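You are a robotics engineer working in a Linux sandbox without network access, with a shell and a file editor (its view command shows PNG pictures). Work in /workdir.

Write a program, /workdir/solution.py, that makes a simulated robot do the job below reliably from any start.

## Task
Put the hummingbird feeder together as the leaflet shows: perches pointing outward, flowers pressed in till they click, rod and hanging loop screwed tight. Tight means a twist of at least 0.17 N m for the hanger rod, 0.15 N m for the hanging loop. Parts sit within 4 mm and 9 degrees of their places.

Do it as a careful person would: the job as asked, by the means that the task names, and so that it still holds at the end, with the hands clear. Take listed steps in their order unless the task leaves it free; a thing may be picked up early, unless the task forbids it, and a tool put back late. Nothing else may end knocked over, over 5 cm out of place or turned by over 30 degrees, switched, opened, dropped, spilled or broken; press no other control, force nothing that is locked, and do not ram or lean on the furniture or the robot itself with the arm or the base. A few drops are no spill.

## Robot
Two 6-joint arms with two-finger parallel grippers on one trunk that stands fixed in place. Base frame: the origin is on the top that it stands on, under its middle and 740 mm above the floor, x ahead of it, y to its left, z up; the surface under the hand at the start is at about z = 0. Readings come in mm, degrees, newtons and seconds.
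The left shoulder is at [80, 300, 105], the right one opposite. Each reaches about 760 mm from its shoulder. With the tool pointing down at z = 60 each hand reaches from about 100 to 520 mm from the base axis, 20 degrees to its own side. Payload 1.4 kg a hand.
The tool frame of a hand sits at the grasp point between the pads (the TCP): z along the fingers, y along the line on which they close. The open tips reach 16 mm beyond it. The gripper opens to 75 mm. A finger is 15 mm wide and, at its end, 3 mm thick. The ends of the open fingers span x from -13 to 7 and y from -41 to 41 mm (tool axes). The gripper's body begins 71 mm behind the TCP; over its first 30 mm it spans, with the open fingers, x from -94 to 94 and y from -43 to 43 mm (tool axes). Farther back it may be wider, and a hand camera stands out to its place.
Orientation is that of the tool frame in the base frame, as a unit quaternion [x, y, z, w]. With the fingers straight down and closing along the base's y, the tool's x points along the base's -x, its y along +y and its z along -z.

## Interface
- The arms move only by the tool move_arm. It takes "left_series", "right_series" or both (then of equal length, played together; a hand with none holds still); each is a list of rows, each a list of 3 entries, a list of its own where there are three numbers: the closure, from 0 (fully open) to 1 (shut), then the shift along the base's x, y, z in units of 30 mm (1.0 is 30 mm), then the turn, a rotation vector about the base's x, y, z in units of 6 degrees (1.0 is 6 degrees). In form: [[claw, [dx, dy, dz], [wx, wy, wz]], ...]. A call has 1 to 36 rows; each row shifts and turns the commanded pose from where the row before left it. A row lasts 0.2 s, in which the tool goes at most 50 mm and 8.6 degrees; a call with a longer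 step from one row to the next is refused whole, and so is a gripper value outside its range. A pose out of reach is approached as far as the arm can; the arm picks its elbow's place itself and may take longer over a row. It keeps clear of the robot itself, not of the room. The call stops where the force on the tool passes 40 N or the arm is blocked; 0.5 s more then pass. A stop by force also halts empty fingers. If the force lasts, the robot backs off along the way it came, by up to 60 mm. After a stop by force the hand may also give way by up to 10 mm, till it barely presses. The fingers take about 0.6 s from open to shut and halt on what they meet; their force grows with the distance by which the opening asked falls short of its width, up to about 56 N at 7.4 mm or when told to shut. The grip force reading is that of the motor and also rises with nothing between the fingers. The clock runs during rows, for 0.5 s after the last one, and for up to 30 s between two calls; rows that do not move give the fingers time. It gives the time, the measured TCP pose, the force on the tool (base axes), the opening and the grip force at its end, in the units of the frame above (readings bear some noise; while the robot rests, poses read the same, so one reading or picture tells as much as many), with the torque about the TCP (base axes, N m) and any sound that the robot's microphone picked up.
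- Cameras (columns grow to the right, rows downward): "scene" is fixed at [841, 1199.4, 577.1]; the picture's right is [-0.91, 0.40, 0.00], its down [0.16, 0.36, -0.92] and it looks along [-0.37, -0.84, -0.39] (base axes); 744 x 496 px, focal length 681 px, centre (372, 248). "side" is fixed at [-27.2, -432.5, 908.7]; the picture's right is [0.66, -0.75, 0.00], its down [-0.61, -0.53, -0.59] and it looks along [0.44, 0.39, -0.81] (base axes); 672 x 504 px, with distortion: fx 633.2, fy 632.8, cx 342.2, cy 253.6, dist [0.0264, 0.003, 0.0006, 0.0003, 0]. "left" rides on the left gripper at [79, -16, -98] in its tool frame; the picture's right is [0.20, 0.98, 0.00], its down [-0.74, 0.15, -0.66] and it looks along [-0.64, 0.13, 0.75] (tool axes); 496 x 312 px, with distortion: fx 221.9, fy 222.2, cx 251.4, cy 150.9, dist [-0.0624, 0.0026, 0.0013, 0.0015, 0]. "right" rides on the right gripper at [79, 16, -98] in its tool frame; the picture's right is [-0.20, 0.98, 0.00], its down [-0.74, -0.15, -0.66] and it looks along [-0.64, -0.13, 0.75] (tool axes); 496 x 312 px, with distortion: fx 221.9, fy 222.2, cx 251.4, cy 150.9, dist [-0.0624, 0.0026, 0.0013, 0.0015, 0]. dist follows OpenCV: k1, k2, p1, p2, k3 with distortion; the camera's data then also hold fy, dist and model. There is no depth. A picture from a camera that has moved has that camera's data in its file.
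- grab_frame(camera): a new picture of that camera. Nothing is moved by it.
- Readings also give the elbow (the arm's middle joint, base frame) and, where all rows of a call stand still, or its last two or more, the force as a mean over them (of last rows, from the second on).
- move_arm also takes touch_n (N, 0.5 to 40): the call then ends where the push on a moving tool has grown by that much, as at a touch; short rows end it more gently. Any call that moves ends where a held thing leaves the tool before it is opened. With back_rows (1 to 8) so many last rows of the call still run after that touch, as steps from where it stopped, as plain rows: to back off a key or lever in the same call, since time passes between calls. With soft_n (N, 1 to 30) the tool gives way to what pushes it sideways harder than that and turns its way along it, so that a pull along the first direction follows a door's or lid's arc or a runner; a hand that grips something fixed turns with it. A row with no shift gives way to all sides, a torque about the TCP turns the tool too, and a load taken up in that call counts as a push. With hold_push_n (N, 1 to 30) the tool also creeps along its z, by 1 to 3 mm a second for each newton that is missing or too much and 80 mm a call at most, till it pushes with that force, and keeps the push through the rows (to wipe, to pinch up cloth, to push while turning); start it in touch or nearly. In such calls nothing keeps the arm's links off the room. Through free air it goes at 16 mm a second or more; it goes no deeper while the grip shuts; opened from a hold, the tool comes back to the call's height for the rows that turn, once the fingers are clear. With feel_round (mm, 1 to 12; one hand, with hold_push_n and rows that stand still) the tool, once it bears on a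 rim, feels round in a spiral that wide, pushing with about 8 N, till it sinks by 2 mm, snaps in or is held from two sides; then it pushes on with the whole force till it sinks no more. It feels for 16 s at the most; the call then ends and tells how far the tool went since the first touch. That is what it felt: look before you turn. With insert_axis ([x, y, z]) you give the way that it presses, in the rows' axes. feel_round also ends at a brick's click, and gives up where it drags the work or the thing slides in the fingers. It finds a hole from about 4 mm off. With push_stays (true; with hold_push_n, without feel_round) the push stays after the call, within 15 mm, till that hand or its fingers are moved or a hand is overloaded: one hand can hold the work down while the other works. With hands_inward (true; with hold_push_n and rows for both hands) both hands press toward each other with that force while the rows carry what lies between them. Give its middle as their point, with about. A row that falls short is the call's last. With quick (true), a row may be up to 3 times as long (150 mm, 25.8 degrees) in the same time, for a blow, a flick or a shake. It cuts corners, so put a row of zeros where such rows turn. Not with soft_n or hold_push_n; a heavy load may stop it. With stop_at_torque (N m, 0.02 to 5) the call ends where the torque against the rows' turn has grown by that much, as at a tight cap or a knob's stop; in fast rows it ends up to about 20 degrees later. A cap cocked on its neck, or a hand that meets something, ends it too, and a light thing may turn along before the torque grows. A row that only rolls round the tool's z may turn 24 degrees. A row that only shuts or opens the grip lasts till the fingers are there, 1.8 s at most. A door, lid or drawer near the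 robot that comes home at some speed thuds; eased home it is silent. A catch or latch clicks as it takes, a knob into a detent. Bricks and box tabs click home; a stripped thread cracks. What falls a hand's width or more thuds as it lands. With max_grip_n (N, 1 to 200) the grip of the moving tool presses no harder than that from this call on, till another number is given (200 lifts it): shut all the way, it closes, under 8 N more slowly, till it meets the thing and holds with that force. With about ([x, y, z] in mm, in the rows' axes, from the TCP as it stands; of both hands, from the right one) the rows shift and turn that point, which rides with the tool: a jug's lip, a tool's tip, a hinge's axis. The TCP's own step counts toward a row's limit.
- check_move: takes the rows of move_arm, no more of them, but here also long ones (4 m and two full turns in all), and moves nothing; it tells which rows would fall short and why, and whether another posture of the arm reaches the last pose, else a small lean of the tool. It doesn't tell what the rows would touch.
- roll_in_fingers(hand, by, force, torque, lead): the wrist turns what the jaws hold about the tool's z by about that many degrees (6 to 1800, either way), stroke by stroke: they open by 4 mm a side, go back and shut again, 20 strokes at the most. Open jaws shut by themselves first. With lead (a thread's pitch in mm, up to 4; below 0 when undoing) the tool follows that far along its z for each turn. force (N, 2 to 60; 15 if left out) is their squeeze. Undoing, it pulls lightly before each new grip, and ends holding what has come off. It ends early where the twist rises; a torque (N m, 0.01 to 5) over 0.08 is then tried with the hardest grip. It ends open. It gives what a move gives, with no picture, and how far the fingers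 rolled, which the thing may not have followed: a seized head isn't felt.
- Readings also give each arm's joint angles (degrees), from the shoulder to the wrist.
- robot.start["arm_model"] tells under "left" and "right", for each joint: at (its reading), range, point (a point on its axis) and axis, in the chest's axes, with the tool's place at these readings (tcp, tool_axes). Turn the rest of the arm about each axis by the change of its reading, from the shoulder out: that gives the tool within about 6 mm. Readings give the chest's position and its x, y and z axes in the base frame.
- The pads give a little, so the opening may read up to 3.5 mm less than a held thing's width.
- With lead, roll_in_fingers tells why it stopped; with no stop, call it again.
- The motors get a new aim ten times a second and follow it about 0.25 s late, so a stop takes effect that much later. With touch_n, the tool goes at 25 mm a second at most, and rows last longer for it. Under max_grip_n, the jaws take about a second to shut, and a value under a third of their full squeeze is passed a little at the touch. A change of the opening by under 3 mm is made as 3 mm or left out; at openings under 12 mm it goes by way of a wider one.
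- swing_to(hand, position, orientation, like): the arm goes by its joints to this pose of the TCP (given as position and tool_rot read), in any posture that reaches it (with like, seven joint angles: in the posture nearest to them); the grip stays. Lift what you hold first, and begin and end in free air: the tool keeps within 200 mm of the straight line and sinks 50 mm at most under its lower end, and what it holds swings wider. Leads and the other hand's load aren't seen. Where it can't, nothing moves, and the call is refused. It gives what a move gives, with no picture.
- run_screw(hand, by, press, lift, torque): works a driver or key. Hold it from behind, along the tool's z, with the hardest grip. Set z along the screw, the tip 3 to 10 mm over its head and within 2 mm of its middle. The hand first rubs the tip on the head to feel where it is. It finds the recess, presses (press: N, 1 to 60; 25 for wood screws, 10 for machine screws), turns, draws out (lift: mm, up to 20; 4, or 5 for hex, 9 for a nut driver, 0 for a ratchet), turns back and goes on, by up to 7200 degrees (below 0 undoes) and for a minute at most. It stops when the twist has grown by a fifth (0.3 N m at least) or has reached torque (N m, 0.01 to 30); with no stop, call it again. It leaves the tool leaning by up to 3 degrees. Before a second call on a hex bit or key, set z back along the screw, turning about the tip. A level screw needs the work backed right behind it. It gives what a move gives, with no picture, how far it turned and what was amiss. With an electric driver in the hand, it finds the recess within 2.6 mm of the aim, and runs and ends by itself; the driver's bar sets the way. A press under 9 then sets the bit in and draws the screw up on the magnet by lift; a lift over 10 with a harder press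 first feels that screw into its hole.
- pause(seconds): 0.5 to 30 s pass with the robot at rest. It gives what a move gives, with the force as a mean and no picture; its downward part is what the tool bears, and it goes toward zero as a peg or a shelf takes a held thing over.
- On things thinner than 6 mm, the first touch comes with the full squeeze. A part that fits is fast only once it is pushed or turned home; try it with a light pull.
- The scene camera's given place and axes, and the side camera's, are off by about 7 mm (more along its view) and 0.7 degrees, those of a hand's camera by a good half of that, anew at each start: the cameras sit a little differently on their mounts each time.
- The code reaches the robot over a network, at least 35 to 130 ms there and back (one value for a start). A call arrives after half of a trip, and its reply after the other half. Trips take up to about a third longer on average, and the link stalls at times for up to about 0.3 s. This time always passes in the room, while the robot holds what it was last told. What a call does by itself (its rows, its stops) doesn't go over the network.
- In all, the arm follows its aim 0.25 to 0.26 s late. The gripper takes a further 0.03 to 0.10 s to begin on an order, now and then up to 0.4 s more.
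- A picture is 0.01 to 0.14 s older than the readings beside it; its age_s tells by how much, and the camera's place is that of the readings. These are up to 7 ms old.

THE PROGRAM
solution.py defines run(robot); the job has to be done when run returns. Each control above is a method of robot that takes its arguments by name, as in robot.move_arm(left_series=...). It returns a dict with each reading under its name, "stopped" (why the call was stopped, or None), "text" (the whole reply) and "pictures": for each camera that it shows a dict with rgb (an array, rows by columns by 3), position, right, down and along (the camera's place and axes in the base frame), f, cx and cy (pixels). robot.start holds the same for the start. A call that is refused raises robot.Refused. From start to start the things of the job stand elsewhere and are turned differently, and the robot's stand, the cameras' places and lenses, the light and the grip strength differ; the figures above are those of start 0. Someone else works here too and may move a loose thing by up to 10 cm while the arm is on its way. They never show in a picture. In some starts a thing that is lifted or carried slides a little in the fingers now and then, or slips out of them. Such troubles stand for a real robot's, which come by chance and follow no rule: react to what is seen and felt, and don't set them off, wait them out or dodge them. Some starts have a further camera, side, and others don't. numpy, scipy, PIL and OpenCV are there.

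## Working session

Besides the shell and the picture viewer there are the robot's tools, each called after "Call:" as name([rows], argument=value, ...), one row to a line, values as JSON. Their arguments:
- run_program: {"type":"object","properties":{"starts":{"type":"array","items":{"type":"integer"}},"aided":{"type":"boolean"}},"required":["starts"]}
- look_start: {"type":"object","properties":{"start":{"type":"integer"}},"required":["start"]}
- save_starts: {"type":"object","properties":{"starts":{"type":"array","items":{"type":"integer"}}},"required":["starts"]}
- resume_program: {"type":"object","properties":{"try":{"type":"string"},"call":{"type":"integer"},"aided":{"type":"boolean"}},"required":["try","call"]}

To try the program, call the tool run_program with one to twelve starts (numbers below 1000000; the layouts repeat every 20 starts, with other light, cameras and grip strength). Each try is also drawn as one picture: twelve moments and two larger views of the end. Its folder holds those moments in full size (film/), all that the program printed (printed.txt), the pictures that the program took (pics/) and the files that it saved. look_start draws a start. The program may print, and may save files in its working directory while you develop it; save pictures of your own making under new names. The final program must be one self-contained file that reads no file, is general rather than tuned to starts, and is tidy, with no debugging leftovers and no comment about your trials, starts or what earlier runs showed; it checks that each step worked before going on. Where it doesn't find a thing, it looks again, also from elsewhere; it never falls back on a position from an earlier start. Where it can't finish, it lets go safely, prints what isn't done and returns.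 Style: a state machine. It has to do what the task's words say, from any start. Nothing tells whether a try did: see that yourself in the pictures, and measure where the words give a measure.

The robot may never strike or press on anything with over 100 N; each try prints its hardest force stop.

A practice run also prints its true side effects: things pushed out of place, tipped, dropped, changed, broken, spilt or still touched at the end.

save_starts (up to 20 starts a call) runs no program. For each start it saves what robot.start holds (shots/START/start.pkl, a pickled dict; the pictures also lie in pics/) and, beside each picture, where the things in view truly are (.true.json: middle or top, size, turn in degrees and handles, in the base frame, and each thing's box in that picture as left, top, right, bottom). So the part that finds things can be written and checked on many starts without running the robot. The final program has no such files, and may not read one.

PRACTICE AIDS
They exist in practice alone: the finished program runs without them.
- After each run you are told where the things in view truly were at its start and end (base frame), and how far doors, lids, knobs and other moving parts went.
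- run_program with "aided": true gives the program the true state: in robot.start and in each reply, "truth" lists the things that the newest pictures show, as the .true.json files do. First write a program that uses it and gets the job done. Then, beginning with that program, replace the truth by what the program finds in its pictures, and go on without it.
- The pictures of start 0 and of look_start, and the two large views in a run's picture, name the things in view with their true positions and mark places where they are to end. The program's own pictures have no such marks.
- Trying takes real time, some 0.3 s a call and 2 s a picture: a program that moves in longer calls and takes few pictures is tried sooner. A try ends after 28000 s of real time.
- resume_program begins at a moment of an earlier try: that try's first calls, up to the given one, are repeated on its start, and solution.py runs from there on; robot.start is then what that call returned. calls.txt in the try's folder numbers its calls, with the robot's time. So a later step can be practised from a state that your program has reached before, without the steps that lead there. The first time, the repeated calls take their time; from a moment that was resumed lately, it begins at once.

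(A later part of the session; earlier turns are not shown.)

```bash
cd /workdir && cat src/p90*
```

```text
# ---------------------------------------------------------------- the job
WANTED = [(COVER, 1), (FLOWER, 4), (MOAT, 1), (ROD, 1), (LOOP, 1), (PERCH, 4)]   # the plainest colours first
WHOLE_TABLE = on_table(10, TABLE[10::10, 10::10]).reshape(-1, 3)
PATIENCE, MOST_STATES = 12, 900   # setbacks in a row without a part gained; states in all
TIGHT, IDLE_TWIST = 0.22, 0.06    # N m that a thread has to bear; what the motors' friction adds to the reading


class Job:
    """The state machine: each state does one step, checks it and returns the next state."""

    def __init__(self, robot):
        self.robot = robot
        self.arms = [Arm(robot, name) for name in SIDES]
        self.world = World(self.arms)
        self.world.things = [Thing(kind, np.eye(4)) for kind in (UNSEEN_PARTS, UNSEEN_ROD, UNSEEN_LEAFLET)]
        self.feeder = self.move = self.seat = self.stroke = None
        self.views, self.leads = [], []   # views that still show how things lie; spots worth a closer look
        self.taps = []                    # by how much the part seemed too high whenever it met the rim of its socket
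        self.calibrated = self.sited = self.astray = self.watched = self.home = self.inspected = False
        self.rounds = self.searches = self.setbacks = self.tries = self.turned = 0

    def run(self):
        state = self.begin
        for _ in range(MOST_STATES):
            try:
                state = state()
            except (Trouble, self.robot.Refused) as trouble:
                print(f"{state.__name__}: {trouble}")
                self.setbacks += 1
                state = self.recover
            if state is None or self.setbacks > PATIENCE:
                break
        self.stand_down()

    @property
    def step(self):
        return self.feeder.steps_left()[0]

    def decide(self):
        if self.feeder is None:
            return self.find_basin
        if not self.calibrated:
            return self.calibrate_arms
        if self.astray:
            return self.find_feeder_again
        if any(arm.load for arm in self.arms):
            return self.line_up if self.move.mounts else self.lay_down
        if any(len(self.world.all(kind)) < count for kind, count in WANTED):
            return self.search
        if not self.sited:
            return self.choose_site
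        if not self.feeder.steps_left():
            return None if self.inspected else self.inspect
        if self.feeder.slack(self.step):
            return self.take_thread if self.step.thread else self.press_flower
        return self.choose_part

    # ------------------------------------------------------------ looking
    def look_from(self, arm, postures):
        self.world.park(self.world.other(arm))
        views = []
        for q in postures:
            self.world.go(arm, q)
            views.append(self.world.look(arm))
        return views

    def survey(self, spots, count):
        """Views down on some spots of the table, by each arm that is near enough."""
        self.rounds += 1
        views = []
        for arm in self.arms:
            near = spots[np.linalg.norm(spots[:, :2] - arm.foot, axis=1) < 660]
            if len(near):
                self.world.park(self.world.other(arm))
                views += self.look_from(arm, lookouts(self.world, arm, near, count, self.rounds))
        return views

    def close_looks(self, point, count, arm=None, near=190, far=270):
        """Views of a point from different sides."""
        self.rounds += 1
        arm = arm or min(self.arms, key=lambda arm: norm(point[:2] - arm.foot) + 1000 * bool(arm.load))
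        self.world.park(self.world.other(arm))
        Q = vantages(self.world, arm, point, near, far, seed=self.rounds)
        Q = Q if len(Q) > 10 else vantages(self.world, arm, point, near, far + 200, 3000, seed=self.rounds)
        return self.look_from(arm, handy(arm, Q, point, count) if len(Q) else [])

    def begin(self):
        for arm in self.arms:
            arm.resync()
            arm.grip(WIDEST)
        return self.decide

    def find_basin(self):
        self.views += self.survey(WHOLE_TABLE, 6)
        for arm in self.arms:
            own = [view for view in self.views if view.arm is arm]
            arm.white = np.median([view.own_white() for view in own], 0) if own else None
            for view in own:
                view.balance(arm.white)
        T = find_basin(self.views, BASIN.mesh)
        if T is None:
            raise Trouble("the basin is not in sight")
        self.feeder = Feeder(self.world, self.world.add(BASIN, T, []))
        return self.decide

    def calibrate_arms(self):
        """Looks at the basin from all round and learns from that where hands and cameras truly are."""
        basin = self.feeder.basin
        self.rounds += 1
        for arm in reversed(self.arms):
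            self.world.park(self.world.other(arm))
            Q = vantages(self.world, arm, basin.centre, 200, 340, 2000, 30, seed=self.rounds)
            self.views += self.look_from(arm, varied(Q, arm.q, 8) if len(Q) else [])
        fingers = {arm: fit_fingers(arm, self.views) for arm in self.arms}
        for _ in range(2):
            seen = [(view, sight_basin(view, BASIN.mesh, basin.T)) for view in self.views]
            sightings = [Sighting(view, basin, found) for view, found in seen if found.score > 0.55 and found.seen > 150]
            if min(sum(s.arm is arm for s in sightings) for arm in self.arms) < 5 or np.median(calibrate(self.arms, sightings, fingers)) > 4:
                self.world.drop(BASIN)
                self.feeder, self.views = None, []
                raise Trouble("the views of the basin do not agree")
            for view in self.views:
                self.world.frame(view)
        self.calibrated = True
        self.world.explain(self.views)
        return self.take_stock

    def take_stock(self):
        """Finds in the views what has not been found yet."""
        world, self.leads = self.world, []
        for kind, probes, turns in FURNISHINGS:
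            if not world.all(kind):
                score, T = find_furnishing(self.views, kind, probes, turns)
                if score > 0.2:
                    views = best_views(self.views, apply(T, kind.centre * (1, 1, 0.3)), 8)
                    world.add(kind, fit(views, kind.mesh, T, spread((6, 6, 0.01), (0.01, 0.01, 3))).T, self.views)
        for kind, count in WANTED:
            doubtful = find_parts(world, self.views, kind, count - len(world.all(kind)))
            self.leads += doubtful[:count - len(world.all(kind))]
        for unseen, found in ((UNSEEN_LEAFLET, world.all(LEAFLET)), (UNSEEN_ROD, world.all(ROD)), (UNSEEN_PARTS, self.decide() != self.search)):
            if found:
                world.drop(unseen)
        return self.decide

    def search(self):
        """Looks again for missing parts: closely where they may be, and now and then over the whole table."""
        self.searches += 1
        self.setbacks += self.searches > 3
        if self.leads and self.searches % 3:
            views = [view for spot in self.leads for view in self.close_looks(np.r_[spot[:2], 10], 3)]
        else:
            views = self.survey(WHOLE_TABLE, 6)
        self.world.explain(views, (BASIN, COVER) if self.sited else ())
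        self.views = (self.views + views)[-40:]
        return self.take_stock

    def lose(self, thing, spot):
        """Forgets a part that is not where it was taken to be, so that it is looked for round a spot."""
        self.views, self.leads, self.searches = [], [spot], 0
        if thing is self.feeder.basin:
            self.astray = True
        else:
            self.world.things.remove(thing)

    def find_feeder_again(self):
        feeder, middle = self.feeder, self.feeder.basin.centre
        self.searches += 1
        views = self.close_looks(middle, 3, None, 300, 380) if self.searches % 3 else self.survey(WHOLE_TABLE, 4)
        T = find_basin(views, feeder.mesh(), heading(feeder.T[:3, 0]))
        if T is None:
            raise Trouble("the feeder is not in sight")
        feeder.move_to(T)
        self.astray = not feeder.sight(best_views(views, feeder.basin.centre, 3))
        self.sited &= norm(feeder.basin.centre - middle) < 20 or len(feeder.parts(ROD)) > 0
        return self.decide

    # ------------------------------------------------------------ choosing
    def layouts(self, thing):
        """Ways to put a thing down, as poses and prices; the better sort first."""
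        if thing is self.feeder.basin:
            yield basin_sites(self.world, thing, self.feeder.parts())
            return
        if thing.kind is self.step.kind:
            yield or_dropped(*handy_layouts(self.world, thing, self.feeder.goals(self.step), self.step.rise))
        yield or_dropped(*turned_layouts(self.world, thing))

    def plan_laying(self, thing):
        moves = (plan_move(self.world, thing, *layouts, firm=False) for layouts in self.layouts(thing))
        return next((move for move in moves if move.cost < np.inf), Move())

    def choose_site(self):
        """The feeder is built where both hands reach all of it."""
        self.move = self.plan_laying(self.feeder.basin)
        self.sited = self.move.cost == np.inf or gap(self.move.goal, self.feeder.T)[0] < 1
        return self.decide if self.sited else self.approach

    def choose_part(self):
        """Takes the handiest part for the step; if none can go straight on, one is laid better, or what is in its way."""
        world, step = self.world, self.step
        loose = self.feeder.loose(step.kind)
        self.move = handiest(plan_move(world, thing, self.feeder.goals(step), rise=step.rise) for thing in loose)
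        self.move.mounts, self.watched, self.tries, self.taps = self.move.cost < np.inf, False, 0, []
        if not self.move.mounts:
            self.move = handiest(map(self.plan_laying, loose))
        if self.move.cost == np.inf:
            near = [thing for kind, _ in WANTED for thing in self.feeder.loose(kind)
                    if any(0 < norm(thing.centre - part.centre) < kind.size + 60 for part in loose)]
            self.move = handiest(map(self.plan_laying, near))
        if self.move.cost == np.inf:
            self.lose(loose[0], loose[0].centre)
            raise Trouble(f"there is no way to take the {step.kind.name}")
        return self.approach

    # ------------------------------------------------------------ taking
    def sight_part(self, thing, views):
        """Corrects the pose of a thing that lies on the table; gives it up for lost if it is not there."""
        if thing is self.feeder.basin:
            there = self.feeder.sight(views)
        else:
            found = refit(views, thing, self.world.meshes_near(thing.centre, thing.kind.size + 20, [thing]))
            there = found.score > 0.62
            thing.T = settled(thing.kind, found.T) if there else thing.T
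        if not there:
            self.lose(thing, thing.centre)
            raise Trouble(f"the {thing.kind.name} is not as it was seen")

    def approach(self):
        world, move = self.world, self.move
        arm, thing, before = move.arm, move.thing, move.thing.T
        Q = arm.reach(np.array([moved(thing.T @ move.tool, height * UP) for height in (65, 50, LIFT)]))
        q = Q[np.argmax(room_in_joints(Q) > 2)]
        wide = world.clearance(arm, q[None], hand_balls(arm.side, WIDEST), other=False)[0] > 10
        world.park(world.other(arm))
        arm.grip(WIDEST if wide else move.grip.width + SLACK)
        self.views = self.look_from(arm, [q])
        self.sight_part(thing, self.views)
        same = (np.array(gap(before @ move.tool, thing.T @ move.tool)) < (15, 25)).all()
        return self.grasp if same and taking_costs(world, arm, thing, move.grip, move.tool[None])[0] < np.inf else self.decide

    def grasp(self):
        world, move = self.world, self.move
        arm, thing, grip = move.arm, move.thing, move.grip
        arm.grip(grip.width + SLACK)
        arm.line(moved(thing.T @ move.tool, 20 * UP))
        self.sight_part(thing, [world.look(arm)] + self.views)
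        self.views, T = [], thing.T @ move.tool
        tip = apply(inv(move.tool), grip.spot)
        arm.line(T, 4)
        if apply(arm.pose, tip)[2] > apply(T, tip)[2] + 1.2:
            arm.nod(tip, apply(T, tip)[2])
        arm.grip(0, grip.squeeze)
        if not fits(arm.width, grip.width):
            raise Trouble(f"the fingers did not close on the {thing.kind.name} as they should")
        arm.load, arm.hold = thing, grip.squared(move.tool, inv(arm.pose) @ thing.T)
        arm.line(moved(T, LIFT * UP), 5, push=np.r_[0, 0, BASIN_WEIGHT * (thing.kind is BASIN), 0, 0, 0])
        self.sight_load(arm, world.look(arm))
        return self.decide

    def sight_load(self, arm, view):
        """Checks that a hand still holds its load, and measures how."""
        if not fits(arm.width, self.move.grip.width):
            raise Trouble(f"the {arm.load.kind.name} has slipped in the fingers")
        found = fit_held(view, self.move, self.world.meshes_near(arm.pose[:3, 3], 80, [arm.load]))
        if found.score > 0.5:
            hold = inv(arm.pose) @ found.T
            arm.hold = blend(arm.hold, hold, 0.55 if (np.array(gap(hold, arm.hold)) < (1.5, 3)).all() else 1)
        return found.score > 0.5

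    # ------------------------------------------------------------ putting down
    def let_go(self, arm, width, rise):
        """Opens the fingers as wide as there is room for, and takes them straight up."""
        thing, arm.load = arm.load, None
        if arm.push.any():
            arm.press(0)
        roomy = [w for w in (width + 24, width + 16) if self.world.clearance(arm, arm.q[None], hand_balls(arm.side, w), [thing], False)[0] > 1.5]
        arm.grip(min((roomy + [width + 8])[0], WIDEST))
        arm.line(moved(arm.pose, rise * UP), 5)

    def lay_down(self):
        world, move = self.world, self.move
        arm, thing = move.arm, move.thing
        for goals, prices in self.layouts(thing):
            k = cheapest_end(world, arm, thing, goals @ inv(arm.hold), prices, move.grip, LIFT)[1]
            if k is not None:
                break
        else:
            raise Trouble(f"there is no place for the {thing.kind.name}")
        self.sight_load(arm, self.look_from(arm, [moved(goals[k], LIFT * UP) @ inv(arm.hold)])[0])
        arm.line(goals[k] @ inv(arm.hold), 4, free=False)
        lowest = apply(arm.hold, thing.kind.mesh.V[apply(arm.pose @ arm.hold, thing.kind.mesh.V)[:, 2].argmin()])
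        arm.nod(lowest, apply(goals[k], thing.kind.mesh.V)[:, 2].min() - 1.5)
        thing.T = arm.pose @ arm.hold
        self.let_go(arm, move.grip.width, LIFT)
        if thing is self.feeder.basin:
            self.feeder.move_to(levelled(thing.T))
            self.sited, self.astray = True, not self.feeder.sight(self.close_looks(thing.centre, 2, arm))
        else:
            self.setbacks += 1
            self.lose(thing, thing.centre)
< truncated lines 300-312 >
...      view = self.world.look(arm)
        load = arm.load.kind.mesh.at(arm.pose @ arm.hold)
        if not self.feeder.sight([view], load, doubt):
            self.lose(self.feeder.basin, self.feeder.basin.centre)
            raise Trouble("the feeder is not where it was")
        if self.step.carrier is COVER:
            self.feeder.sight_cover([view], load)
        if not self.sight_load(arm, view):
            self.move.mounts = False
            raise Trouble(f"the {arm.load.kind.name} is not seen well in the fingers")
        if self.watched:
            self.cross_check(arm, view)

    def cross_check(self, arm, own):
        """The other hand's camera looks across the holding hand's line of sight, and corrects where the socket is."""
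        feeder, view = self.feeder, self.world.look(self.world.other(arm))
        T, mesh, gripper = arm.pose @ arm.hold, arm.load.kind.mesh, gripper_mesh(arm.width).at(arm.pose)
        whole = fit([view], feeder.mesh(), feeder.T, spread((5, 5, 3), (0.5, 0.5, 2)), mesh.at(T) + gripper, 16, levelled(feeder.T), most=400)
        others = feeder.mesh().at(whole.T) + gripper
        part = fit([view], mesh, best_shift(view, mesh, T, 8, others), spread(3, 3), others, 4, T, np.zeros(3))
        if min(whole.score, part.score) > 0.5:
            miss = (feeder.T @ inv(whole.T) @ part.T - T)[:3, 3]
            mine, theirs = vagueness(own, T[:3, 3]), vagueness(view, T[:3, 3]) + np.linalg.inv(part.info)[:3, :3]
            feeder.move_to(moved(feeder.T, -mine @ np.linalg.solve(mine + theirs, miss)))

    def post_watcher(self, arm):
        self.rounds += 1
        q = watching_posture(self.world, self.world.other(arm), self.rounds)
        if q is not None:
            self.world.go(self.world.other(arm), q)
            self.watched, self.taps = True, []

    def line_up(self):
        step, arm = self.step, self.move.arm
        tools = self.feeder.goals(step) @ inv(arm.hold)
        prices = np.array([gap(T, arm.pose)[1] / 200 for T in tools])
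        k = cheapest_end(self.world, arm, arm.load, shift(z=2) @ tools, prices, self.move.grip, step.rise)[1]
        self.tries += 1
        if k is None or self.tries > 5:
            self.move.mounts = False
            return self.lay_down
        self.seat = self.feeder.seats(step)[k]
        if not self.watched or gap(tools[k], arm.pose)[1] > 10:
            self.world.park(self.world.other(arm))
            self.watched = False
        self.world.go(arm, moved(tools[k], step.rise * UP))
        self.measure(arm, 4)
        if gap(tools[k], self.goal() @ inv(arm.hold))[1] > 6:
            return self.line_up
        if not self.watched and (self.taps or step.kind in (MOAT, LOOP)):
            self.post_watcher(arm)
            self.measure(arm, 2)
        return self.enter

    def aim_off(self, arm):
        """How far beside the socket to aim. A picture leaves distances in doubt, and the height of a tap on the rim tells them."""
        sight = unit(apply(arm.pose, arm.hold[:3, 3]) - apply(arm.pose, arm.mount[:3, 3]))
        error = np.clip(sum(self.taps) / (len(self.taps) + 0.2) / sight[2], -3, 3) * sight * (1, 1, 0) * (not self.watched)
        k = max(len(self.taps) - 1, 0)
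        return error + rz(heading(sight)) @ (0.8 * np.cos(2.4 * k), 0.4 * np.sin(2.4 * k), 0) * k ** 0.5

    def enter(self):
        """Sets the part's end into the mouth of its socket."""
        step, arm = self.step, self.move.arm
        off = self.aim_off(arm)
        for _ in range(3):
            arm.hover(moved(self.goal(step.touch), off) @ inv(arm.hold), arm.hold[:3, 3], step.lead + 4)
            self.measure(arm, 1.5)
            if norm(arm.miss(arm.hold[:3, 3], self.goal(step.touch)[:3, 3] + off)) < 0.9:
                break
        arm.heard = ""
        arm.nod(arm.hold[:3, 3], self.goal(step.touch - 7)[2, 3])
        if -3.5 < self.height(arm) - step.touch < -1.5:
            arm.stir(5, 6)
        if self.height(arm) - step.touch < -3.5:
            return self.push_home
        self.measure(arm, 1.5)
        self.taps.append(self.height(arm) - step.touch)
        arm.line(moved(arm.pose, (step.lead + 10) * UP), 4)
        return self.enter if len(self.taps) % (4 if self.watched else 2) else self.line_up

    def push_home(self):
        step, arm = self.step, self.move.arm
        arm.line(moved(arm.pose, -self.height(arm) * UP), 2.5, free=False)
        arm.press(3)
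        for force in (9, 16) if step.kind is FLOWER else ():
            if "snap" not in arm.heard:
                arm.press(force, 4)
        for radius in (4, 7):
            if self.height(arm) > 3 and "snap" not in arm.heard:
                arm.stir(radius, 8)
        if step.kind is LOOP:
            self.measure(arm, 1.5)
        aside = norm((arm.pose @ arm.hold - self.goal())[:2, 3])
        if "snap" not in arm.heard and not (-2.5 < self.height(arm) < 4.5 and aside < 4):
            raise Trouble(f"the {step.kind.name} did not go home")
        thing, carrier = arm.load, self.feeder.parts(step.carrier)[0]
        self.feeder.attach(thing, carrier.place @ self.seat)
        self.let_go(arm, self.move.grip.width, step.rise)
        thing.tight, self.tries = step.kind is FLOWER and "snap" in arm.heard, 0
        return self.check_part

    def press_flower(self):
        """Presses a flower that has not clicked yet with the tips of the shut fingers."""
        arm, flower = self.move.arm, self.feeder.slack(self.step)[0]
        tool = flower.T @ inv(arm.hold)
        self.world.go(arm, moved(tool, 25 * UP))
        self.feeder.sight([self.world.look(arm)], doubt=2)
        arm.grip(0, 10)
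        top = apply(flower.T, (0, 0, 22))
        arm.hover(moved(tool, top - apply(tool, FINGERTIP)), FINGERTIP, 5, 0.8)
        arm.nod(FINGERTIP, top[2] - 3)
        self.tries += 1
        for force in (10, 16, 22, 28, 33):
            if "snap" not in arm.heard:
                arm.press(force, 4)
        arm.press(0)
        arm.line(moved(arm.pose, 30 * UP), 5)
        arm.grip(self.move.grip.width + SLACK)
        if "snap" not in arm.heard:
            print("a flower does not click, however hard it is pressed")
        flower.tight = "snap" in arm.heard or self.tries > 2
        return self.decide

    def misplaced(self, thing, views):
        """Whether some views show that a mounted part does not sit in its place."""
        found = fit(views, thing.kind.mesh, thing.T, spread(2, 5), self.feeder.mesh([thing]).at(self.feeder.T))
        tilt = gap(found.T, thing.T)[1] if thing.kind is PERCH else angle_between(found.T[:3, 2], UP) / DEG
        return found.score < 0.55 or norm(apply(found.T, thing.kind.centre) - thing.centre) > 3.5 or tilt > 8

    def confirm(self, thing, arm=None):
        """Looks closely at a mounted part that seemed amiss; if it is, it counts as loose again."""
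        views = self.close_looks(thing.centre, 3, arm)
        if not self.feeder.sight(views) or self.misplaced(thing, views):
            self.lose(thing, thing.centre)
            raise Trouble(f"the {thing.kind.name} does not sit in its place")

    def check_part(self):
        arm, thing = self.move.arm, self.move.thing
        views = [self.world.look(arm)]
        if not self.feeder.sight(views) or self.misplaced(thing, views):
            self.confirm(thing, arm)
        print(f"{thing.kind.name} {len(self.feeder.parts(thing.kind))} is on")
        self.setbacks = self.turned = 0
        return self.decide

    # ------------------------------------------------------------ screwing
    def hub(self):
        return apply(self.feeder.T, (0, 0, self.step.thread.height))

    def facing(self):
        """The heading of the part that is being screwed on, if it is a flat one."""
        return heading(self.feeder.parts(LOOP)[0].T[:3, 0]) if self.step.kind is LOOP else None

    def take_thread(self):
        """Brings an open hand round the part, where it has a long stroke before it."""
        world, thread, facing = self.world, self.step.thread, self.facing()
        strokes = plan_strokes(world, self.hub(), thread.depth, thread.opening)
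        if not strokes:
            raise Trouble(f"no hand can turn the {self.step.kind.name}")
        self.stroke = max(strokes, key=lambda stroke: min(stroke.room(facing if self.home else None), 170 * DEG)
                          + stroke.tool[2, 2] * -0.8 + 0.2 * (stroke.arm is self.move.arm))
        arm, start = self.stroke.arm, self.stroke.start(facing)
        world.park(world.other(arm))
        arm.grip(thread.opening)
        if not self.feeder.sight(self.look_from(arm, [self.stroke.at(self.hub(), start)[0] @ shift(z=-35)])):
            self.lose(self.feeder.basin, self.feeder.basin.centre)
            raise Trouble("the feeder is not where it was")
        arm.line(self.stroke.at(self.hub(), start)[0], 5)
        return self.tighten if self.home else self.screw

    def swing(self, to, down=0.0, step=7.5, **how):
        """Leads the hand round the feeder's axis to a heading."""
        stroke = self.stroke
        headings = np.linspace(stroke.now(), to, int(abs(to - stroke.now()) / (step * DEG)) + 2)[1:]
        stroke.arm.follow(stroke.arm.reach(stroke.at(self.hub() - down * UP, headings)), **how)

    def twist(self, to, limit, **how):
        """Turns the part in the fingers; tells whether its torque reached a limit."""
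        try:
            self.swing(to, free=False, stop_at_torque=limit, **how)
        except Trouble as trouble:
            if "torque" not in str(trouble):
                raise
            return True
        return False

    def grip_thread(self, squeeze):
        self.stroke.arm.grip(0, squeeze)
        if self.stroke.arm.width < self.step.thread.width - 3.5:
            raise Trouble(f"the fingers missed the {self.step.kind.name}")

    def note_turn(self, facing):
        """Books where the part that is being screwed on has got to."""
        step = self.step
        sunk = step.thread.travel if self.home else min(self.turned, step.thread.travel)
        self.feeder.attach(self.feeder.parts(step.kind)[0], pose(rz(facing - heading(self.feeder.T[:3, 0])), step.seats[0][:3, 3] - sunk * UP))

    def screw(self):
        """One stroke; it ends early where the thread comes home."""
        kind, thread, stroke, arm = self.step.kind, self.step.thread, self.stroke, self.stroke.arm
        self.grip_thread(thread.squeeze)
        start = stroke.now()
        self.home = arm.width > thread.width + 4 or self.twist(stroke.last, 0.12, down=0.4)
        self.turned += (start - stroke.now()) / (2 * np.pi)
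        self.note_turn(stroke.now())
        if self.turned > 2 * thread.travel + 4:
            raise Trouble(f"the {kind.name} does not come home")
        arm.grip(thread.opening)
        if not self.home:
            self.swing(stroke.start(self.facing()))
        view = self.world.look(arm)
        self.feeder.sight([view], doubt=1.5)
        if self.home and kind is LOOP:
            loop = self.feeder.parts(LOOP)[0]
            fits = [fit([view], LOOP.mesh, loop.T @ pose(rz(turn * DEG)), spread(1, (1, 1, 15)), reach=4) for turn in (0, 20, 40)]
            self.note_turn(heading(max(fits, key=lambda found: found.score).T[:3, 0]))
        if self.home and stroke.room(self.facing()) < 45 * DEG:
            self.back_off(arm)
            return self.take_thread
        return self.tighten if self.home else self.screw

    def tighten(self):
        """Presses the feeder down so that it stays, and draws the thread up till the twist stops the hand or the pads slip."""
        thread, stroke, arm = self.step.thread, self.stroke, self.stroke.arm
        thing, start = self.feeder.parts(self.step.kind)[0], min(stroke.start(self.facing()), stroke.first - 6 * DEG)
        self.swing(start + 6 * DEG, still=0)
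        self.swing(start)
        self.grip_thread(200)
        arm.press(thread.press)
        stopped = self.twist(max(start - thread.draw * DEG, stroke.last), thread.twist, step=2, still=0)
        twist = thread.twist if stopped else arm.felt[5] - IDLE_TWIST
        arm.press(0)
        self.home = twist > 0.1
        self.note_turn(stroke.now())
        arm.grip(thread.opening)
        self.back_off(arm)
        if twist < TIGHT:
            raise Trouble(f"the {thing.kind.name} is not tight yet")
        print(f"{thing.kind.name} is tight, at about {twist:.2f} N m")
        thing.tight, self.home, self.setbacks = True, False, 0
        return self.decide

    def inspect(self):
        """A last look at the small parts, which a hand might have brushed out of their places."""
        views = self.close_looks(apply(self.feeder.T, (0, 0, 50)), 3, None, 280, 360)
        self.feeder.sight(views)
        for thing in self.feeder.parts(PERCH) + self.feeder.parts(FLOWER):
            if self.misplaced(thing, views):
                self.confirm(thing)
        self.inspected = True
        return self.decide

    # ------------------------------------------------------------ when something has gone wrong
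    def back_off(self, arm):
        """Takes a hand away from whatever it is close to."""
        T, balls = arm.pose, arm.balls()
        if self.world.clearance(arm, arm.q[None], balls, other=False)[0] < 12:
            directions = [UP] if arm.load else [UP, -T[:3, 2]]
            paths = [arm.reach(np.array([moved(T, far * way) for far in range(5, 51, 5)])) for way in directions]
            paths = [path[np.minimum.accumulate(room_in_joints(path)) > -2] for path in paths]
            paths = [path for path in paths if len(path)]
            if paths:
                arm.follow(max(paths, key=lambda path: self.world.clearance(arm, path, balls, other=False).sum()))

    def recover(self):
        self.watched = False
        for arm in self.arms:
            arm.press(-arm.push[2] if arm.load is not None and arm.load.kind is BASIN else 0)
            if arm.load and arm.width < self.move.grip.width / 2:
                thing, arm.load = arm.load, None
                self.lose(thing, arm.pose[:3, 3])
                arm.press(0)
            if not arm.load and arm.closure == 1:
                arm.grip(min(arm.width + SLACK, WIDEST))
            self.back_off(arm)
            arm.resync()
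        return self.decide

    def stand_down(self):
        """Lets go safely, takes the hands clear and tells what is not done."""
        for action in [self.lay_down] * any(arm.load for arm in self.arms) + [self.recover] * bool(self.setbacks) + [
                lambda arm=arm: self.world.park(arm) for arm in self.arms]:
            try:
                action()
            except (Trouble, self.robot.Refused) as trouble:
                print(f"standing down: {trouble}")
        left = self.feeder.steps_left() if self.feeder else STEPS
        print("not done: " + ", ".join(step.kind.name for step in left) if left else "the feeder is together")


def run(robot):
    Job(robot).run()
```

```bash
cd /workdir && cat src/p00* src/p10* src/p15* 
```

```text
"""Assembles the hummingbird feeder with two soft arms and their hand cameras."""
import copy
import itertools

import cv2
import numpy as np
from scipy.optimize import least_squares
from scipy.spatial.transform import Rotation

cv2.setNumThreads(1)

# ---------------------------------------------------------------- rigid motions
DEG = np.pi / 180
X_AXIS, Y_AXIS, UP = np.eye(3)
DOWNWARD = np.diag([-1.0, 1.0, -1.0])


def rx(a):
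    c, s = np.cos(a), np.sin(a)
    return np.array([[1, 0, 0], [0, c, -s], [0, s, c]])


def ry(a):
    c, s = np.cos(a), np.sin(a)
    return np.array([[c, 0, s], [0, 1, 0], [-s, 0, c]])


def rz(a):
    c, s = np.cos(a), np.sin(a)
    return np.array([[c, -s, 0], [s, c, 0], [0, 0, 1]])


def rotation(vector):
    return cv2.Rodrigues(np.asarray(vector, float))[0]


def rotvec(R):
    return Rotation.from_matrix(R).as_rotvec()


def pose(R=None, p=(0, 0, 0)):
    T = np.eye(4)
    if R is not None:
        T[:3, :3] = R
    T[:3, 3] = p
    return T


def shift(x=0.0, y=0.0, z=0.0):
    return pose(None, (x, y, z))


def inv(T):
    return pose(T[:3, :3].T, -T[:3, :3].T @ T[:3, 3])


def apply(T, points):
    return np.asarray(points, float) @ T[:3, :3].T + T[:3, 3]


def moved(T, by):
    return pose(T[:3, :3], T[:3, 3] + by)


def turned(T, R, about):
    return pose(R @ T[:3, :3], about + R @ (T[:3, 3] - about))


def norm(v):
    return float(np.linalg.norm(v))


def unit(v):
    v = np.asarray(v, float)
    return v / (np.linalg.norm(v, axis=-1, keepdims=True) + 1e-12)


def angle_between(a, b):
    return float(np.arccos(np.clip(unit(a) @ unit(b), -1, 1)))


def align(a, b):
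    """The least rotation that takes direction a to direction b."""
    axis = np.cross(a, b)
    if norm(axis) < 1e-9:
        axis = np.cross(a, (0.3, 0.5, 0.8))
    return rotation(unit(axis) * angle_between(a, b))


def gap(A, B):
    """Distance (mm) and angle (degrees) between two poses."""
    cosine = (np.trace(A[:3, :3].T @ B[:3, :3]) - 1) / 2
    return norm(A[:3, 3] - B[:3, 3]), float(np.arccos(np.clip(cosine, -1, 1)) / DEG)


def blend(A, B, t):
    R = rotation(t * rotvec(B[:3, :3] @ A[:3, :3].T)) @ A[:3, :3]
    return pose(R, A[:3, 3] + t * (B[:3, 3] - A[:3, 3]))


def wrap(a, period=2 * np.pi):
    return (a + period / 2) % period - period / 2


def heading(v):
    return float(np.arctan2(v[1], v[0]))


def sigmoid(x):
    return 1 / (1 + np.exp(-np.clip(x, -30, 30)))


# ---------------------------------------------------------------- meshes
GREEN, RED, YELLOW, ORANGE, BRASS, COPPER, BLACK, WOOD, PAPER, HOLE, FINGER, NOTHING = range(12)


class Mesh:
    """Closed triangle surfaces with a material for each face."""

    def __init__(self, V, F, material):
        self.V, self.F, self.material = V, F, material
        self.N = unit(np.cross(V[F[:, 1]] - V[F[:, 0]], V[F[:, 2]] - V[F[:, 0]]))
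        self._edges = None

    def __add__(self, other):
        return Mesh(np.vstack([self.V, other.V]), np.vstack([self.F, other.F + len(self.V)]),
                    np.concatenate([self.material, other.material]))

    def at(self, T):
        return Mesh(apply(T, self.V), self.F, self.material)

    def edges(self):
        """Vertex pairs, the two faces of each, and whether it is sharp and convex."""
        if self._edges is None:
            half = np.vstack([self.F[:, [0, 1]], self.F[:, [1, 2]], self.F[:, [2, 0]]])
            face = np.tile(np.arange(len(self.F)), 3)
            order = np.argsort(half.min(1) * len(self.V) + half.max(1), kind="stable")
            E, f1, f2 = half[order[::2]], face[order[::2]], face[order[1::2]]
            bend = (self.N[f1] * self.N[f2]).sum(1)
            convex = (np.cross(self.N[f1], self.N[f2]) * (self.V[E[:, 1]] - self.V[E[:, 0]])).sum(1) > 0
            keep = bend < 0.99999
            self._edges = E[keep], f1[keep], f2[keep], bend[keep] < 0.75, convex[keep]
        return self._edges


def union(meshes):
    return sum(meshes[1:], meshes[0])


def loft(rings, material, closed=False):
    """The solid through rings of equally many points that run anticlockwise, lowest first."""
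    n, m = len(rings[0]), len(rings)
    i, j = np.arange(n), (np.arange(n) + 1) % n
    V, F = list(rings), []
    for k in range(m if closed else m - 1):
        a, b = k * n, (k + 1) % m * n
        F += [np.c_[a + i, a + j, b + j], np.c_[a + i, b + j, b + i]]
    if not closed:
        V += [rings[0].mean(0)[None], rings[-1].mean(0)[None]]
        F += [np.c_[j, i, 0 * i + m * n], np.c_[(m - 1) * n + i, (m - 1) * n + j, 0 * i + m * n + 1]]
    F = np.vstack(F)
    return Mesh(np.vstack(V), F, np.full(len(F), material))


def circle(r, z, n=24):
    a = np.arange(n) * 2 * np.pi / n
    r = r * (1 + (np.pi / n) ** 2 / 3)
    return np.c_[r * np.cos(a), r * np.sin(a), np.full(n, float(z))]


def square(side, z, n=24):
    ring = circle(1, z, n)
    ring[:, :2] *= side / 2 / np.abs(ring[:, :2]).max(1, keepdims=True)
    return ring


def rect(x0, x1, y0, y1, z):
    return np.array([[x0, y0, z], [x1, y0, z], [x1, y1, z], [x0, y1, z]], float)


def box(x0, x1, y0, y1, z0, z1, material):
    return loft([rect(x0, x1, y0, y1, z0), rect(x0, x1, y0, y1, z1)], material)


def lathe(profile, material, n=24, closed=False):
    return loft([circle(r, z, n) for r, z in profile], material, closed)


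def fourfold(mesh):
    return union([mesh.at(pose(rz(k * np.pi / 2))) for k in range(4)])


def cast(V, F, rays):
    """Face and depth at which rays from the origin meet a mesh; face -1 where they miss."""
    A, B, C = V[F[:, 0]], V[F[:, 1]], V[F[:, 2]]
    planes = np.stack([np.cross(B, C), np.cross(C, A), np.cross(A, B)])
    volume = (planes[0] * A).sum(1)
    flat = V[:, :2] / np.maximum(V[:, 2:], 1.0)
    near = (flat[F].max(1) >= rays[:, :2].min(0)) & (flat[F].min(1) <= rays[:, :2].max(0))
    front = np.flatnonzero((volume < -1e-6) & near.all(1))
    if not len(front):
        return np.full(len(rays), -1), np.full(len(rays), np.inf)
    planes = (planes[:, front] / volume[front, None]).astype(np.float32)
    a, b, c = (rays.astype(np.float32) @ p.T for p in planes)
    nearness = (a + b + c) * (np.minimum(np.minimum(a, b), c) >= -1e-7)
    best = nearness.argmax(1)
    nearness = nearness[np.arange(len(rays)), best]
    return np.where(nearness > 0, front[best], -1), 1 / np.maximum(nearness, 1e-9)


# ---------------------------------------------------------------- the parts (mm, each standing on z = 0)
SOCKET_R, SOCKET_Z, PORT_R, RIM_Z = 86.1, 25.9, 50.1, 34.1


def make_basin():
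    bowl = lathe([(56, 0), (64, 7.4), (71.1, 29), (71.1, RIM_Z), (63.3, RIM_Z), (63.5, 7.8)], GREEN, 40)
    socket = [rect(SOCKET_R - 4.3, SOCKET_R + 4.3, -4.3, 4.3, z) for z in (SOCKET_Z, 10)]
    lug = loft([rect(64, 94.7, -8.85, 8.85, z) for z in (8, SOCKET_Z)] + socket, GREEN)
    return bowl + fourfold(lug) + box(-7, 7, -7, 7, 2, 51.6, GREEN) + lathe([(2.85, 50), (2.85, 66.5), (2, 67.3)], BRASS, 12)


def make_cover():
    rings = [circle(74.5, 0, 40), circle(74.5, 5.7, 40), circle(16.8, 5.7, 40), circle(16.8, 19.4, 40), square(14.7, 19.4, 40), square(14.7, 0, 40)]
    return loft(rings, RED, True) + fourfold(lathe([(4.8, 5.2), (4.8, 5.73)], HOLE, 12).at(shift(PORT_R)))


def make_flower():
    a = np.arange(40) * 9 * DEG
    off = wrap(a, 72 * DEG)
    r = 8.26 * np.cos(off) + np.sqrt(8.0 ** 2 - (8.26 * np.sin(off)) ** 2)
    petals = loft([np.c_[r * np.cos(a), r * np.sin(a), 0 * a + z] for z in (11.9, 20.3)], YELLOW)
    return petals + lathe([(2.8, 0), (4, 3.5), (4, 13)], YELLOW, 12) + lathe([(5.7, 19), (5.7, 20.7)], ORANGE, 12)


def make_perch():
    peg = loft([rect(-s, s, -s, s, z) for s, z in ((2.7, 0), (4.0, 3.2), (4.0, 18))], BLACK)
    arm = lathe([(2.85, 0), (2.85, 32)], BLACK, 10).at(pose(ry(np.pi / 2), (0, 0, 25.9)))
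    bar = lathe([(2.85, -21), (2.85, 21)], BLACK, 10).at(pose(rx(np.pi / 2), (32, 0, 25.9)))
    return peg + box(-6.55, 6.55, -6.65, 6.65, 17.3, 30.5, BLACK) + arm + bar


def make_moat():
    return lathe([(22.7, 0), (24.7, 1.8), (24.7, 19.6), (21.7, 19.6), (21.9, 3.5), (7.1, 3.5), (7.1, 19.5), (3.1, 19.5), (3.1, 0)], COPPER, 28, True)


def make_rod():
    return lathe([(12.1, 0), (12.1, 14.4), (3.75, 20.8), (3.75, 71.6), (8.85, 71.6), (8.85, 74.7), (2.75, 74.7), (2.75, 106.2)], BRASS, 16)


def make_loop():
    a = np.arange(8) * np.pi / 4
    ring = lathe(list(zip(13.65 + 2.55 * np.cos(a), 2.55 * np.sin(a))), BRASS, 16, True).at(pose(rx(np.pi / 2), (0, 0, 32.4)))
    return lathe([(3.1, 10), (3.1, 0), (9.85, 0), (9.85, 13.6), (3.4, 19.8)], BRASS, 16) + ring
```

```bash
cd /workdir && cat tmp/h.py; cat tmp/brief.py; cat tmp/ed.py
```

```text
# dev harness around Job: logging, state pickles, overlay pictures
from xlib import *
import dev,io,traceback,resource
T0=time.time()
STATES='begin decide find_basin calibrate_arms take_stock search find_feeder_again choose_site choose_part approach grasp lay_down line_up enter push_home press_flower check_part take_thread screw tighten inspect recover'.split()
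def statics():
    D={}
    for n,v in vars(dev).items():
        if isinstance(v,Kind): D['K'+n]=v
    for nm,G in (('F',FIRM_GRIPS),('L',LOOSE_GRIPS)):
        for k,L in G.items():
            for i,g in enumerate(L): D[f'G{nm}{k.name}{i}']=g
    return D
def save_job(job,name):
    D={id(v):k for k,v in statics().items()};D[id(job.robot)]='robot'
    class P(pickle.Pickler):
        def persistent_id(s,o): return D.get(id(o))
    d={k:v for k,v in job.__dict__.items() if not callable(v) or k=='robot'}
    if len(d['views'])>3: d['views']=[]
    R=[a.reply for a in job.arms]
    for a in job.arms: a.reply={k:v for k,v in a.reply.items() if k!='pictures'}
    for v in d['views']: v._maps={}
    with open(name,'wb') as f: P(f).dump(d)
def load_job(robot,name):
    D=statics();D['robot']=robot
    class U(pickle.Unpickler):
        def persistent_load(s,k): return D[k]
    job=Job(robot);job.__dict__.update(U(open(name,'rb')).load());return job
class Rob(Counted):
    clock=0
    def __getattr__(s,k):
        def f(**a):
            s.n+=1;s.last=getattr(s.r,k)(**a)
            s.clock=s.last.get('clock',s.clock)
            if s.last.get('truth'): s.truth=s.last['truth']
            if s.last.get('heard'): log('  heard',s.last['heard'])
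            if s.last.get('stopped'): log('  STOP',s.last['stopped'][:140])
            return s.last
        return f
LOGF=None
def log(*a):
    print(*a,file=LOGF,flush=True)
FITS={};CUR=['',0];VREC=[]
def hook(job,robot):
    _fit=dev.fit
    def fit(views,mesh,T,*a,**k):
        f=_fit(views,mesh,T,*a,**k)
        if CUR[0] not in('find_basin','calibrate_arms','take_stock') and views:
            for v in views[:3]:
                if hasattr(v,'n'): FITS.setdefault(v.n,[v,CUR[0],{}])[2][len(mesh.V)]=(mesh,f.T,f.score)
            c=(mesh.V.min(0)+mesh.V.max(0))/2
            log('    fit',names.get(id(mesh),'asm'),'v%s'%[getattr(v,'n',0) for v in views],'s %.2f seen %d'%(f.score,f.seen),'d',(difference(f.T,T,c)*[1,1,1,57.3,57.3,57.3]).round(1))
        return f
    names={id(k.mesh):k.name for k in KN.values()};dev.fit=fit
    _look=World.look
    def look(s,arm):
        v=_look(s,arm);v.n=robot.n;VREC.append(dict(n=v.n,state=CUR[0],side=arm.side,bent=v.bent,opening=v.opening,mate=v.mate,T=v.T,white=v.white));return v
    World.look=look
    def wrap_(cls,name,after):
        g=getattr(cls,name)
        def w(s,*a,**k):
            r=g(s,*a,**k);after(s,r,*a,**k);return r
        setattr(cls,name,w)
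    def hgt(arm):
        return ' h %.1f'%job.height(arm) if CUR[0] in('enter','push_home') and arm.load else ''
    wrap_(Arm,'grip',lambda s,r,w,q=200:log('   grip',round(w),'->',s.width,'g',s.reply[s.name+'_grasp_force']))
    wrap_(Arm,'hover',lambda s,r,T,tip,*a:log('   hover miss',s.miss(tip,apply(T,tip))[:2].round(1),'n',robot.n,hgt(s)))
    wrap_(Arm,'nod',lambda s,r,tip,h:log('   nod to %.1f at %.1f'%(h,apply(s.pose,tip)[2]),'F',s.felt[:3].round(1),hgt(s)))
    wrap_(Arm,'press',lambda s,r,f,*a:log('   press',f,'F',s.felt[:3].round(1),hgt(s)))
    wrap_(Arm,'stir',lambda s,r,*a:log('   stir',a,'F',s.felt[:3].round(1),hgt(s)))
    wrap_(Arm,'line',lambda s,r,T,*a,**k:log('   line err',(s.pose-T)[:3,3].round(1),'F',s.felt[:3].round(1),hgt(s)))
    wrap_(Job,'swing',lambda s,r,to,*a,**k:log('   swing to %.0f at %.0f'%(to/DEG,s.stroke.now()/DEG),'F',s.stroke.arm.felt[:3].round(1),'Mz %.2f'%s.stroke.arm.felt[5],'z %.1f'%s.stroke.arm.pose[2,3]))
    wrap_(Job,'measure',lambda s,r,arm,d:log('   rel',(inv(s.goal())@arm.pose@arm.hold)[:3,3].round(1),(rotvec((inv(s.goal())@arm.pose@arm.hold)[:3,:3])/DEG).round(1),'miss',arm.miss(arm.hold[:3,3],s.goal(s.step.touch)[:3,3])[:2].round(1)))
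    _cc=Job.cross_check
    def cc(s,arm,own):
        b=s.feeder.T.copy();_cc(s,arm,own);log('   cross',(s.feeder.T-b)[:3,3].round(1),'sights',*[unit(apply(arm.pose,arm.hold[:3,3])-(a.pose@a.mount)[:3,3]).round(1) for a in (arm,s.world.other(arm))])
    Job.cross_check=cc
    def state(name):
        g=getattr(Job,name)
        def w(s):
            if name=='decide': return g(s)
            CUR[0]=name;t=time.process_time();tiles()
            log('%s call %d t %.0f'%(name,robot.n,robot.clock))
            if name not in('begin','find_basin','calibrate_arms','take_stock'): save_job(s,f'st/{robot.n}_{name}.pkl')
            try: r=g(s)
            except (Trouble,robot.Refused) as e: log('  TROUBLE',e);raise
            m=s.move
            if name in('choose_part','choose_site') and m.arm: log('  plan',m.thing.kind.name,m.thing.centre.round(),m.thing.T[2,:3],m.arm.name,'mount' if m.mounts else 'lay','w',m.grip.width,'cost %.1f'%m.cost,'tilts %d %d'%tuple(np.arccos(-(T@m.tool)[2,2])/DEG for T in (m.thing.T,m.goal)),'to',m.goal[:3,3].round())
            if name=='take_stock': log('  stock',[(k.name,len(s.world.all(k))) for k,n in WANTED+[(TRAY,1),(BOARD,1),(LEAFLET,1)] if len(s.world.all(k))!=n],'leads',s.leads)
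            if name=='tighten' and 'truth' in robot.__dict__: robot.grab_frame(camera='scene')
            if name in('check_part','tighten','lay_down') or name=='screw':
                th=m.thing;c=apply(th.T,TC[th.kind.name]);L=[t for t in getattr(robot,'truth',[]) if KN.get(t['name']) is th.kind] if 'truth' in robot.__dict__ else []
                if L: t_=min(L,key=lambda t:norm(c-t['centre']));log('  truth',t_['centre'],t_['yaw'],t_['tilt'],'mine',c.round(1),yaws(robot) if name in('screw','tighten') else '')
            if time.process_time()-t>3: log('  cpu %.0f'%(time.process_time()-t))
            if STOP and STOP(s,name): return None
            return r
        w.__name__=name;setattr(Job,name,w)
    for n in STATES:
        if hasattr(Job,n): state(n)
def yaws(robot):
    Y={k:[t['yaw'] for t in robot.truth if k in t['name']] for k in('rod','loop','basin')}
    if not(Y['rod'] and Y['basin']): return ''
    return 'rod-basin %.0f loop-rod %.0f basin %.0f'%((Y['rod'][0]-Y['basin'][0])%360,(Y['loop'][0]-Y['rod'][0])%360 if Y['loop'] else -1,Y['basin'][0])
STOP=None
TILES={}
def tiles():
    for n,(v,st_,D) in sorted(FITS.items()):
        L=sorted(D.values(),key=lambda d:len(d[0].V));small=L[0]
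        TILES[n]=label(overlay(v,[(m,T) for m,T,_ in L],half=None if len(L)==1 else 95,size=240,centre=None if len(L)==1 else v.project(apply(small[1],small[0].V.mean(0)))[0]),'%d %s '%(n,st_[:6])+' '.join('%.2f'%d[2] for d in L))
    FITS.clear()
def pictures():
    tiles();P=[TILES[n] for n in sorted(TILES)]
    for k in range(0,len(P),40): mont(P[k:k+40],'m%d.png'%(k//40),8)
    pickle.dump(TILES,open('tiles.pkl','wb'))
def main(robot,resume=None,stop=None,script=None):
    global LOGF,STOP
    LOGF=open('log.txt','w');STOP=stop;os.makedirs('st',exist_ok=True);robot=Rob(robot)
    if resume:
        f=glob.glob(f'/workdir/runs/{resume[0]}_start*/st/{resume[1]}_{resume[2]}.pkl') if '_' not in resume[0] else [f'/workdir/runs/{resume[0]}/st/{resume[1]}_{resume[2]}.pkl']
        job=load_job(robot,f[0]);robot.n=resume[1];Job.begin=lambda s:getattr(s,resume[2])
    else: job=Job(robot)
    hook(job,robot)
    try: script(job,robot) if script else job.run()
    except Exception: log(traceback.format_exc());print(traceback.format_exc()[-700:])
    finally:
        log('end call %d t %.0f cpu %.0f wall %.0f mem %.0f'%(robot.n,robot.clock,time.process_time(),time.time()-T0,resource.getrusage(resource.RUSAGE_SELF).ru_maxrss/1024));pickle.dump(VREC,open('vrec.pkl','wb'));pictures()
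import sys,re
# compact story of a log
for d in sys.argv[1:]:
    print('==',d);line='';hov=0
    for l in open(f'/workdir/runs/{d}/log.txt'):
        w=l.split()
        if not w: continue
        if w[0]=='plan':
            print(line);m=re.search(r'(left|right) (mount|lay) w ([\d.]+) cost ([\d.inf]+) tilts (\d+) (\d+)',l);line='%s %s %s %s w%s c%s t%s/%s:'%(call,w[1],m[1][0],m[2],m[3],m[4],m[5],m[6])
        elif l[0]!=' ' and len(w)>2 and w[1]=='call':
            call=w[2];st=w[0]
            if st in('search','line_up','find_feeder_again','recover','inspect'): line+=' '+{'search':'S','line_up':'L','find_feeder_again':'FF','recover':'R','inspect':'I'}[st]
            if st=='screw': line+='s'
            if st=='take_thread': line+=' T'
            if st=='end': line+=' '+l.strip()
        elif w[0]=='cross' and st=='line_up': line+='W'
        elif w[0]=='press' and st=='press_flower' and w[1]!='0': line+=' P%s'%w[1]
        elif w[0]=='hover': line+='h'
        elif w[0]=='nod' and st=='enter': line+='[%s]'%w[-1]
        elif w[0]=='stir': line+='~%s'%w[-1]
        elif w[0]=='press' and st=='push_home' and w[1]!='0': line+=' p%s=%s'%(w[1],w[-1])
        elif w[0]=='heard': line+=' <%s>'%' '.join(w[1:])
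        elif w[0]=='TROUBLE': line+=' !!(%s @%s)'%(' '.join(w[1:])[:90],call)
        elif w[0]=='truth' and st=='tighten': line+=' {%s}'%l[l.find('rod-basin'):].strip()
        elif w[0]=='swing' and st=='tighten': line+=' %s:%s'%(w[4],w[w.index('Mz')+1])
        elif w[0]=='STOP' and st in('screw','tighten'): line+='|'
        elif w[0]=='Traceback': line+=' TRACEBACK'
    print(line)
def sub(p,*pairs):
    p='/workdir/src/'+p;import glob;p=glob.glob(p+'*')[0];s=open(p).read()
    for a,b in zip(pairs[::2],pairs[1::2]):
        assert s.count(a)==1,(s.count(a),a)
        s=s.replace(a,b)
    open(p,'w').write(s)
def body(p,start,end,new):
    import glob;p=glob.glob('/workdir/src/'+p+'*')[0];s=open(p).read()
    a=s.index(start);b=s.index(end,a+1) if end else len(s)
    open(p,'w').write(s[:a]+new+s[b:])
```

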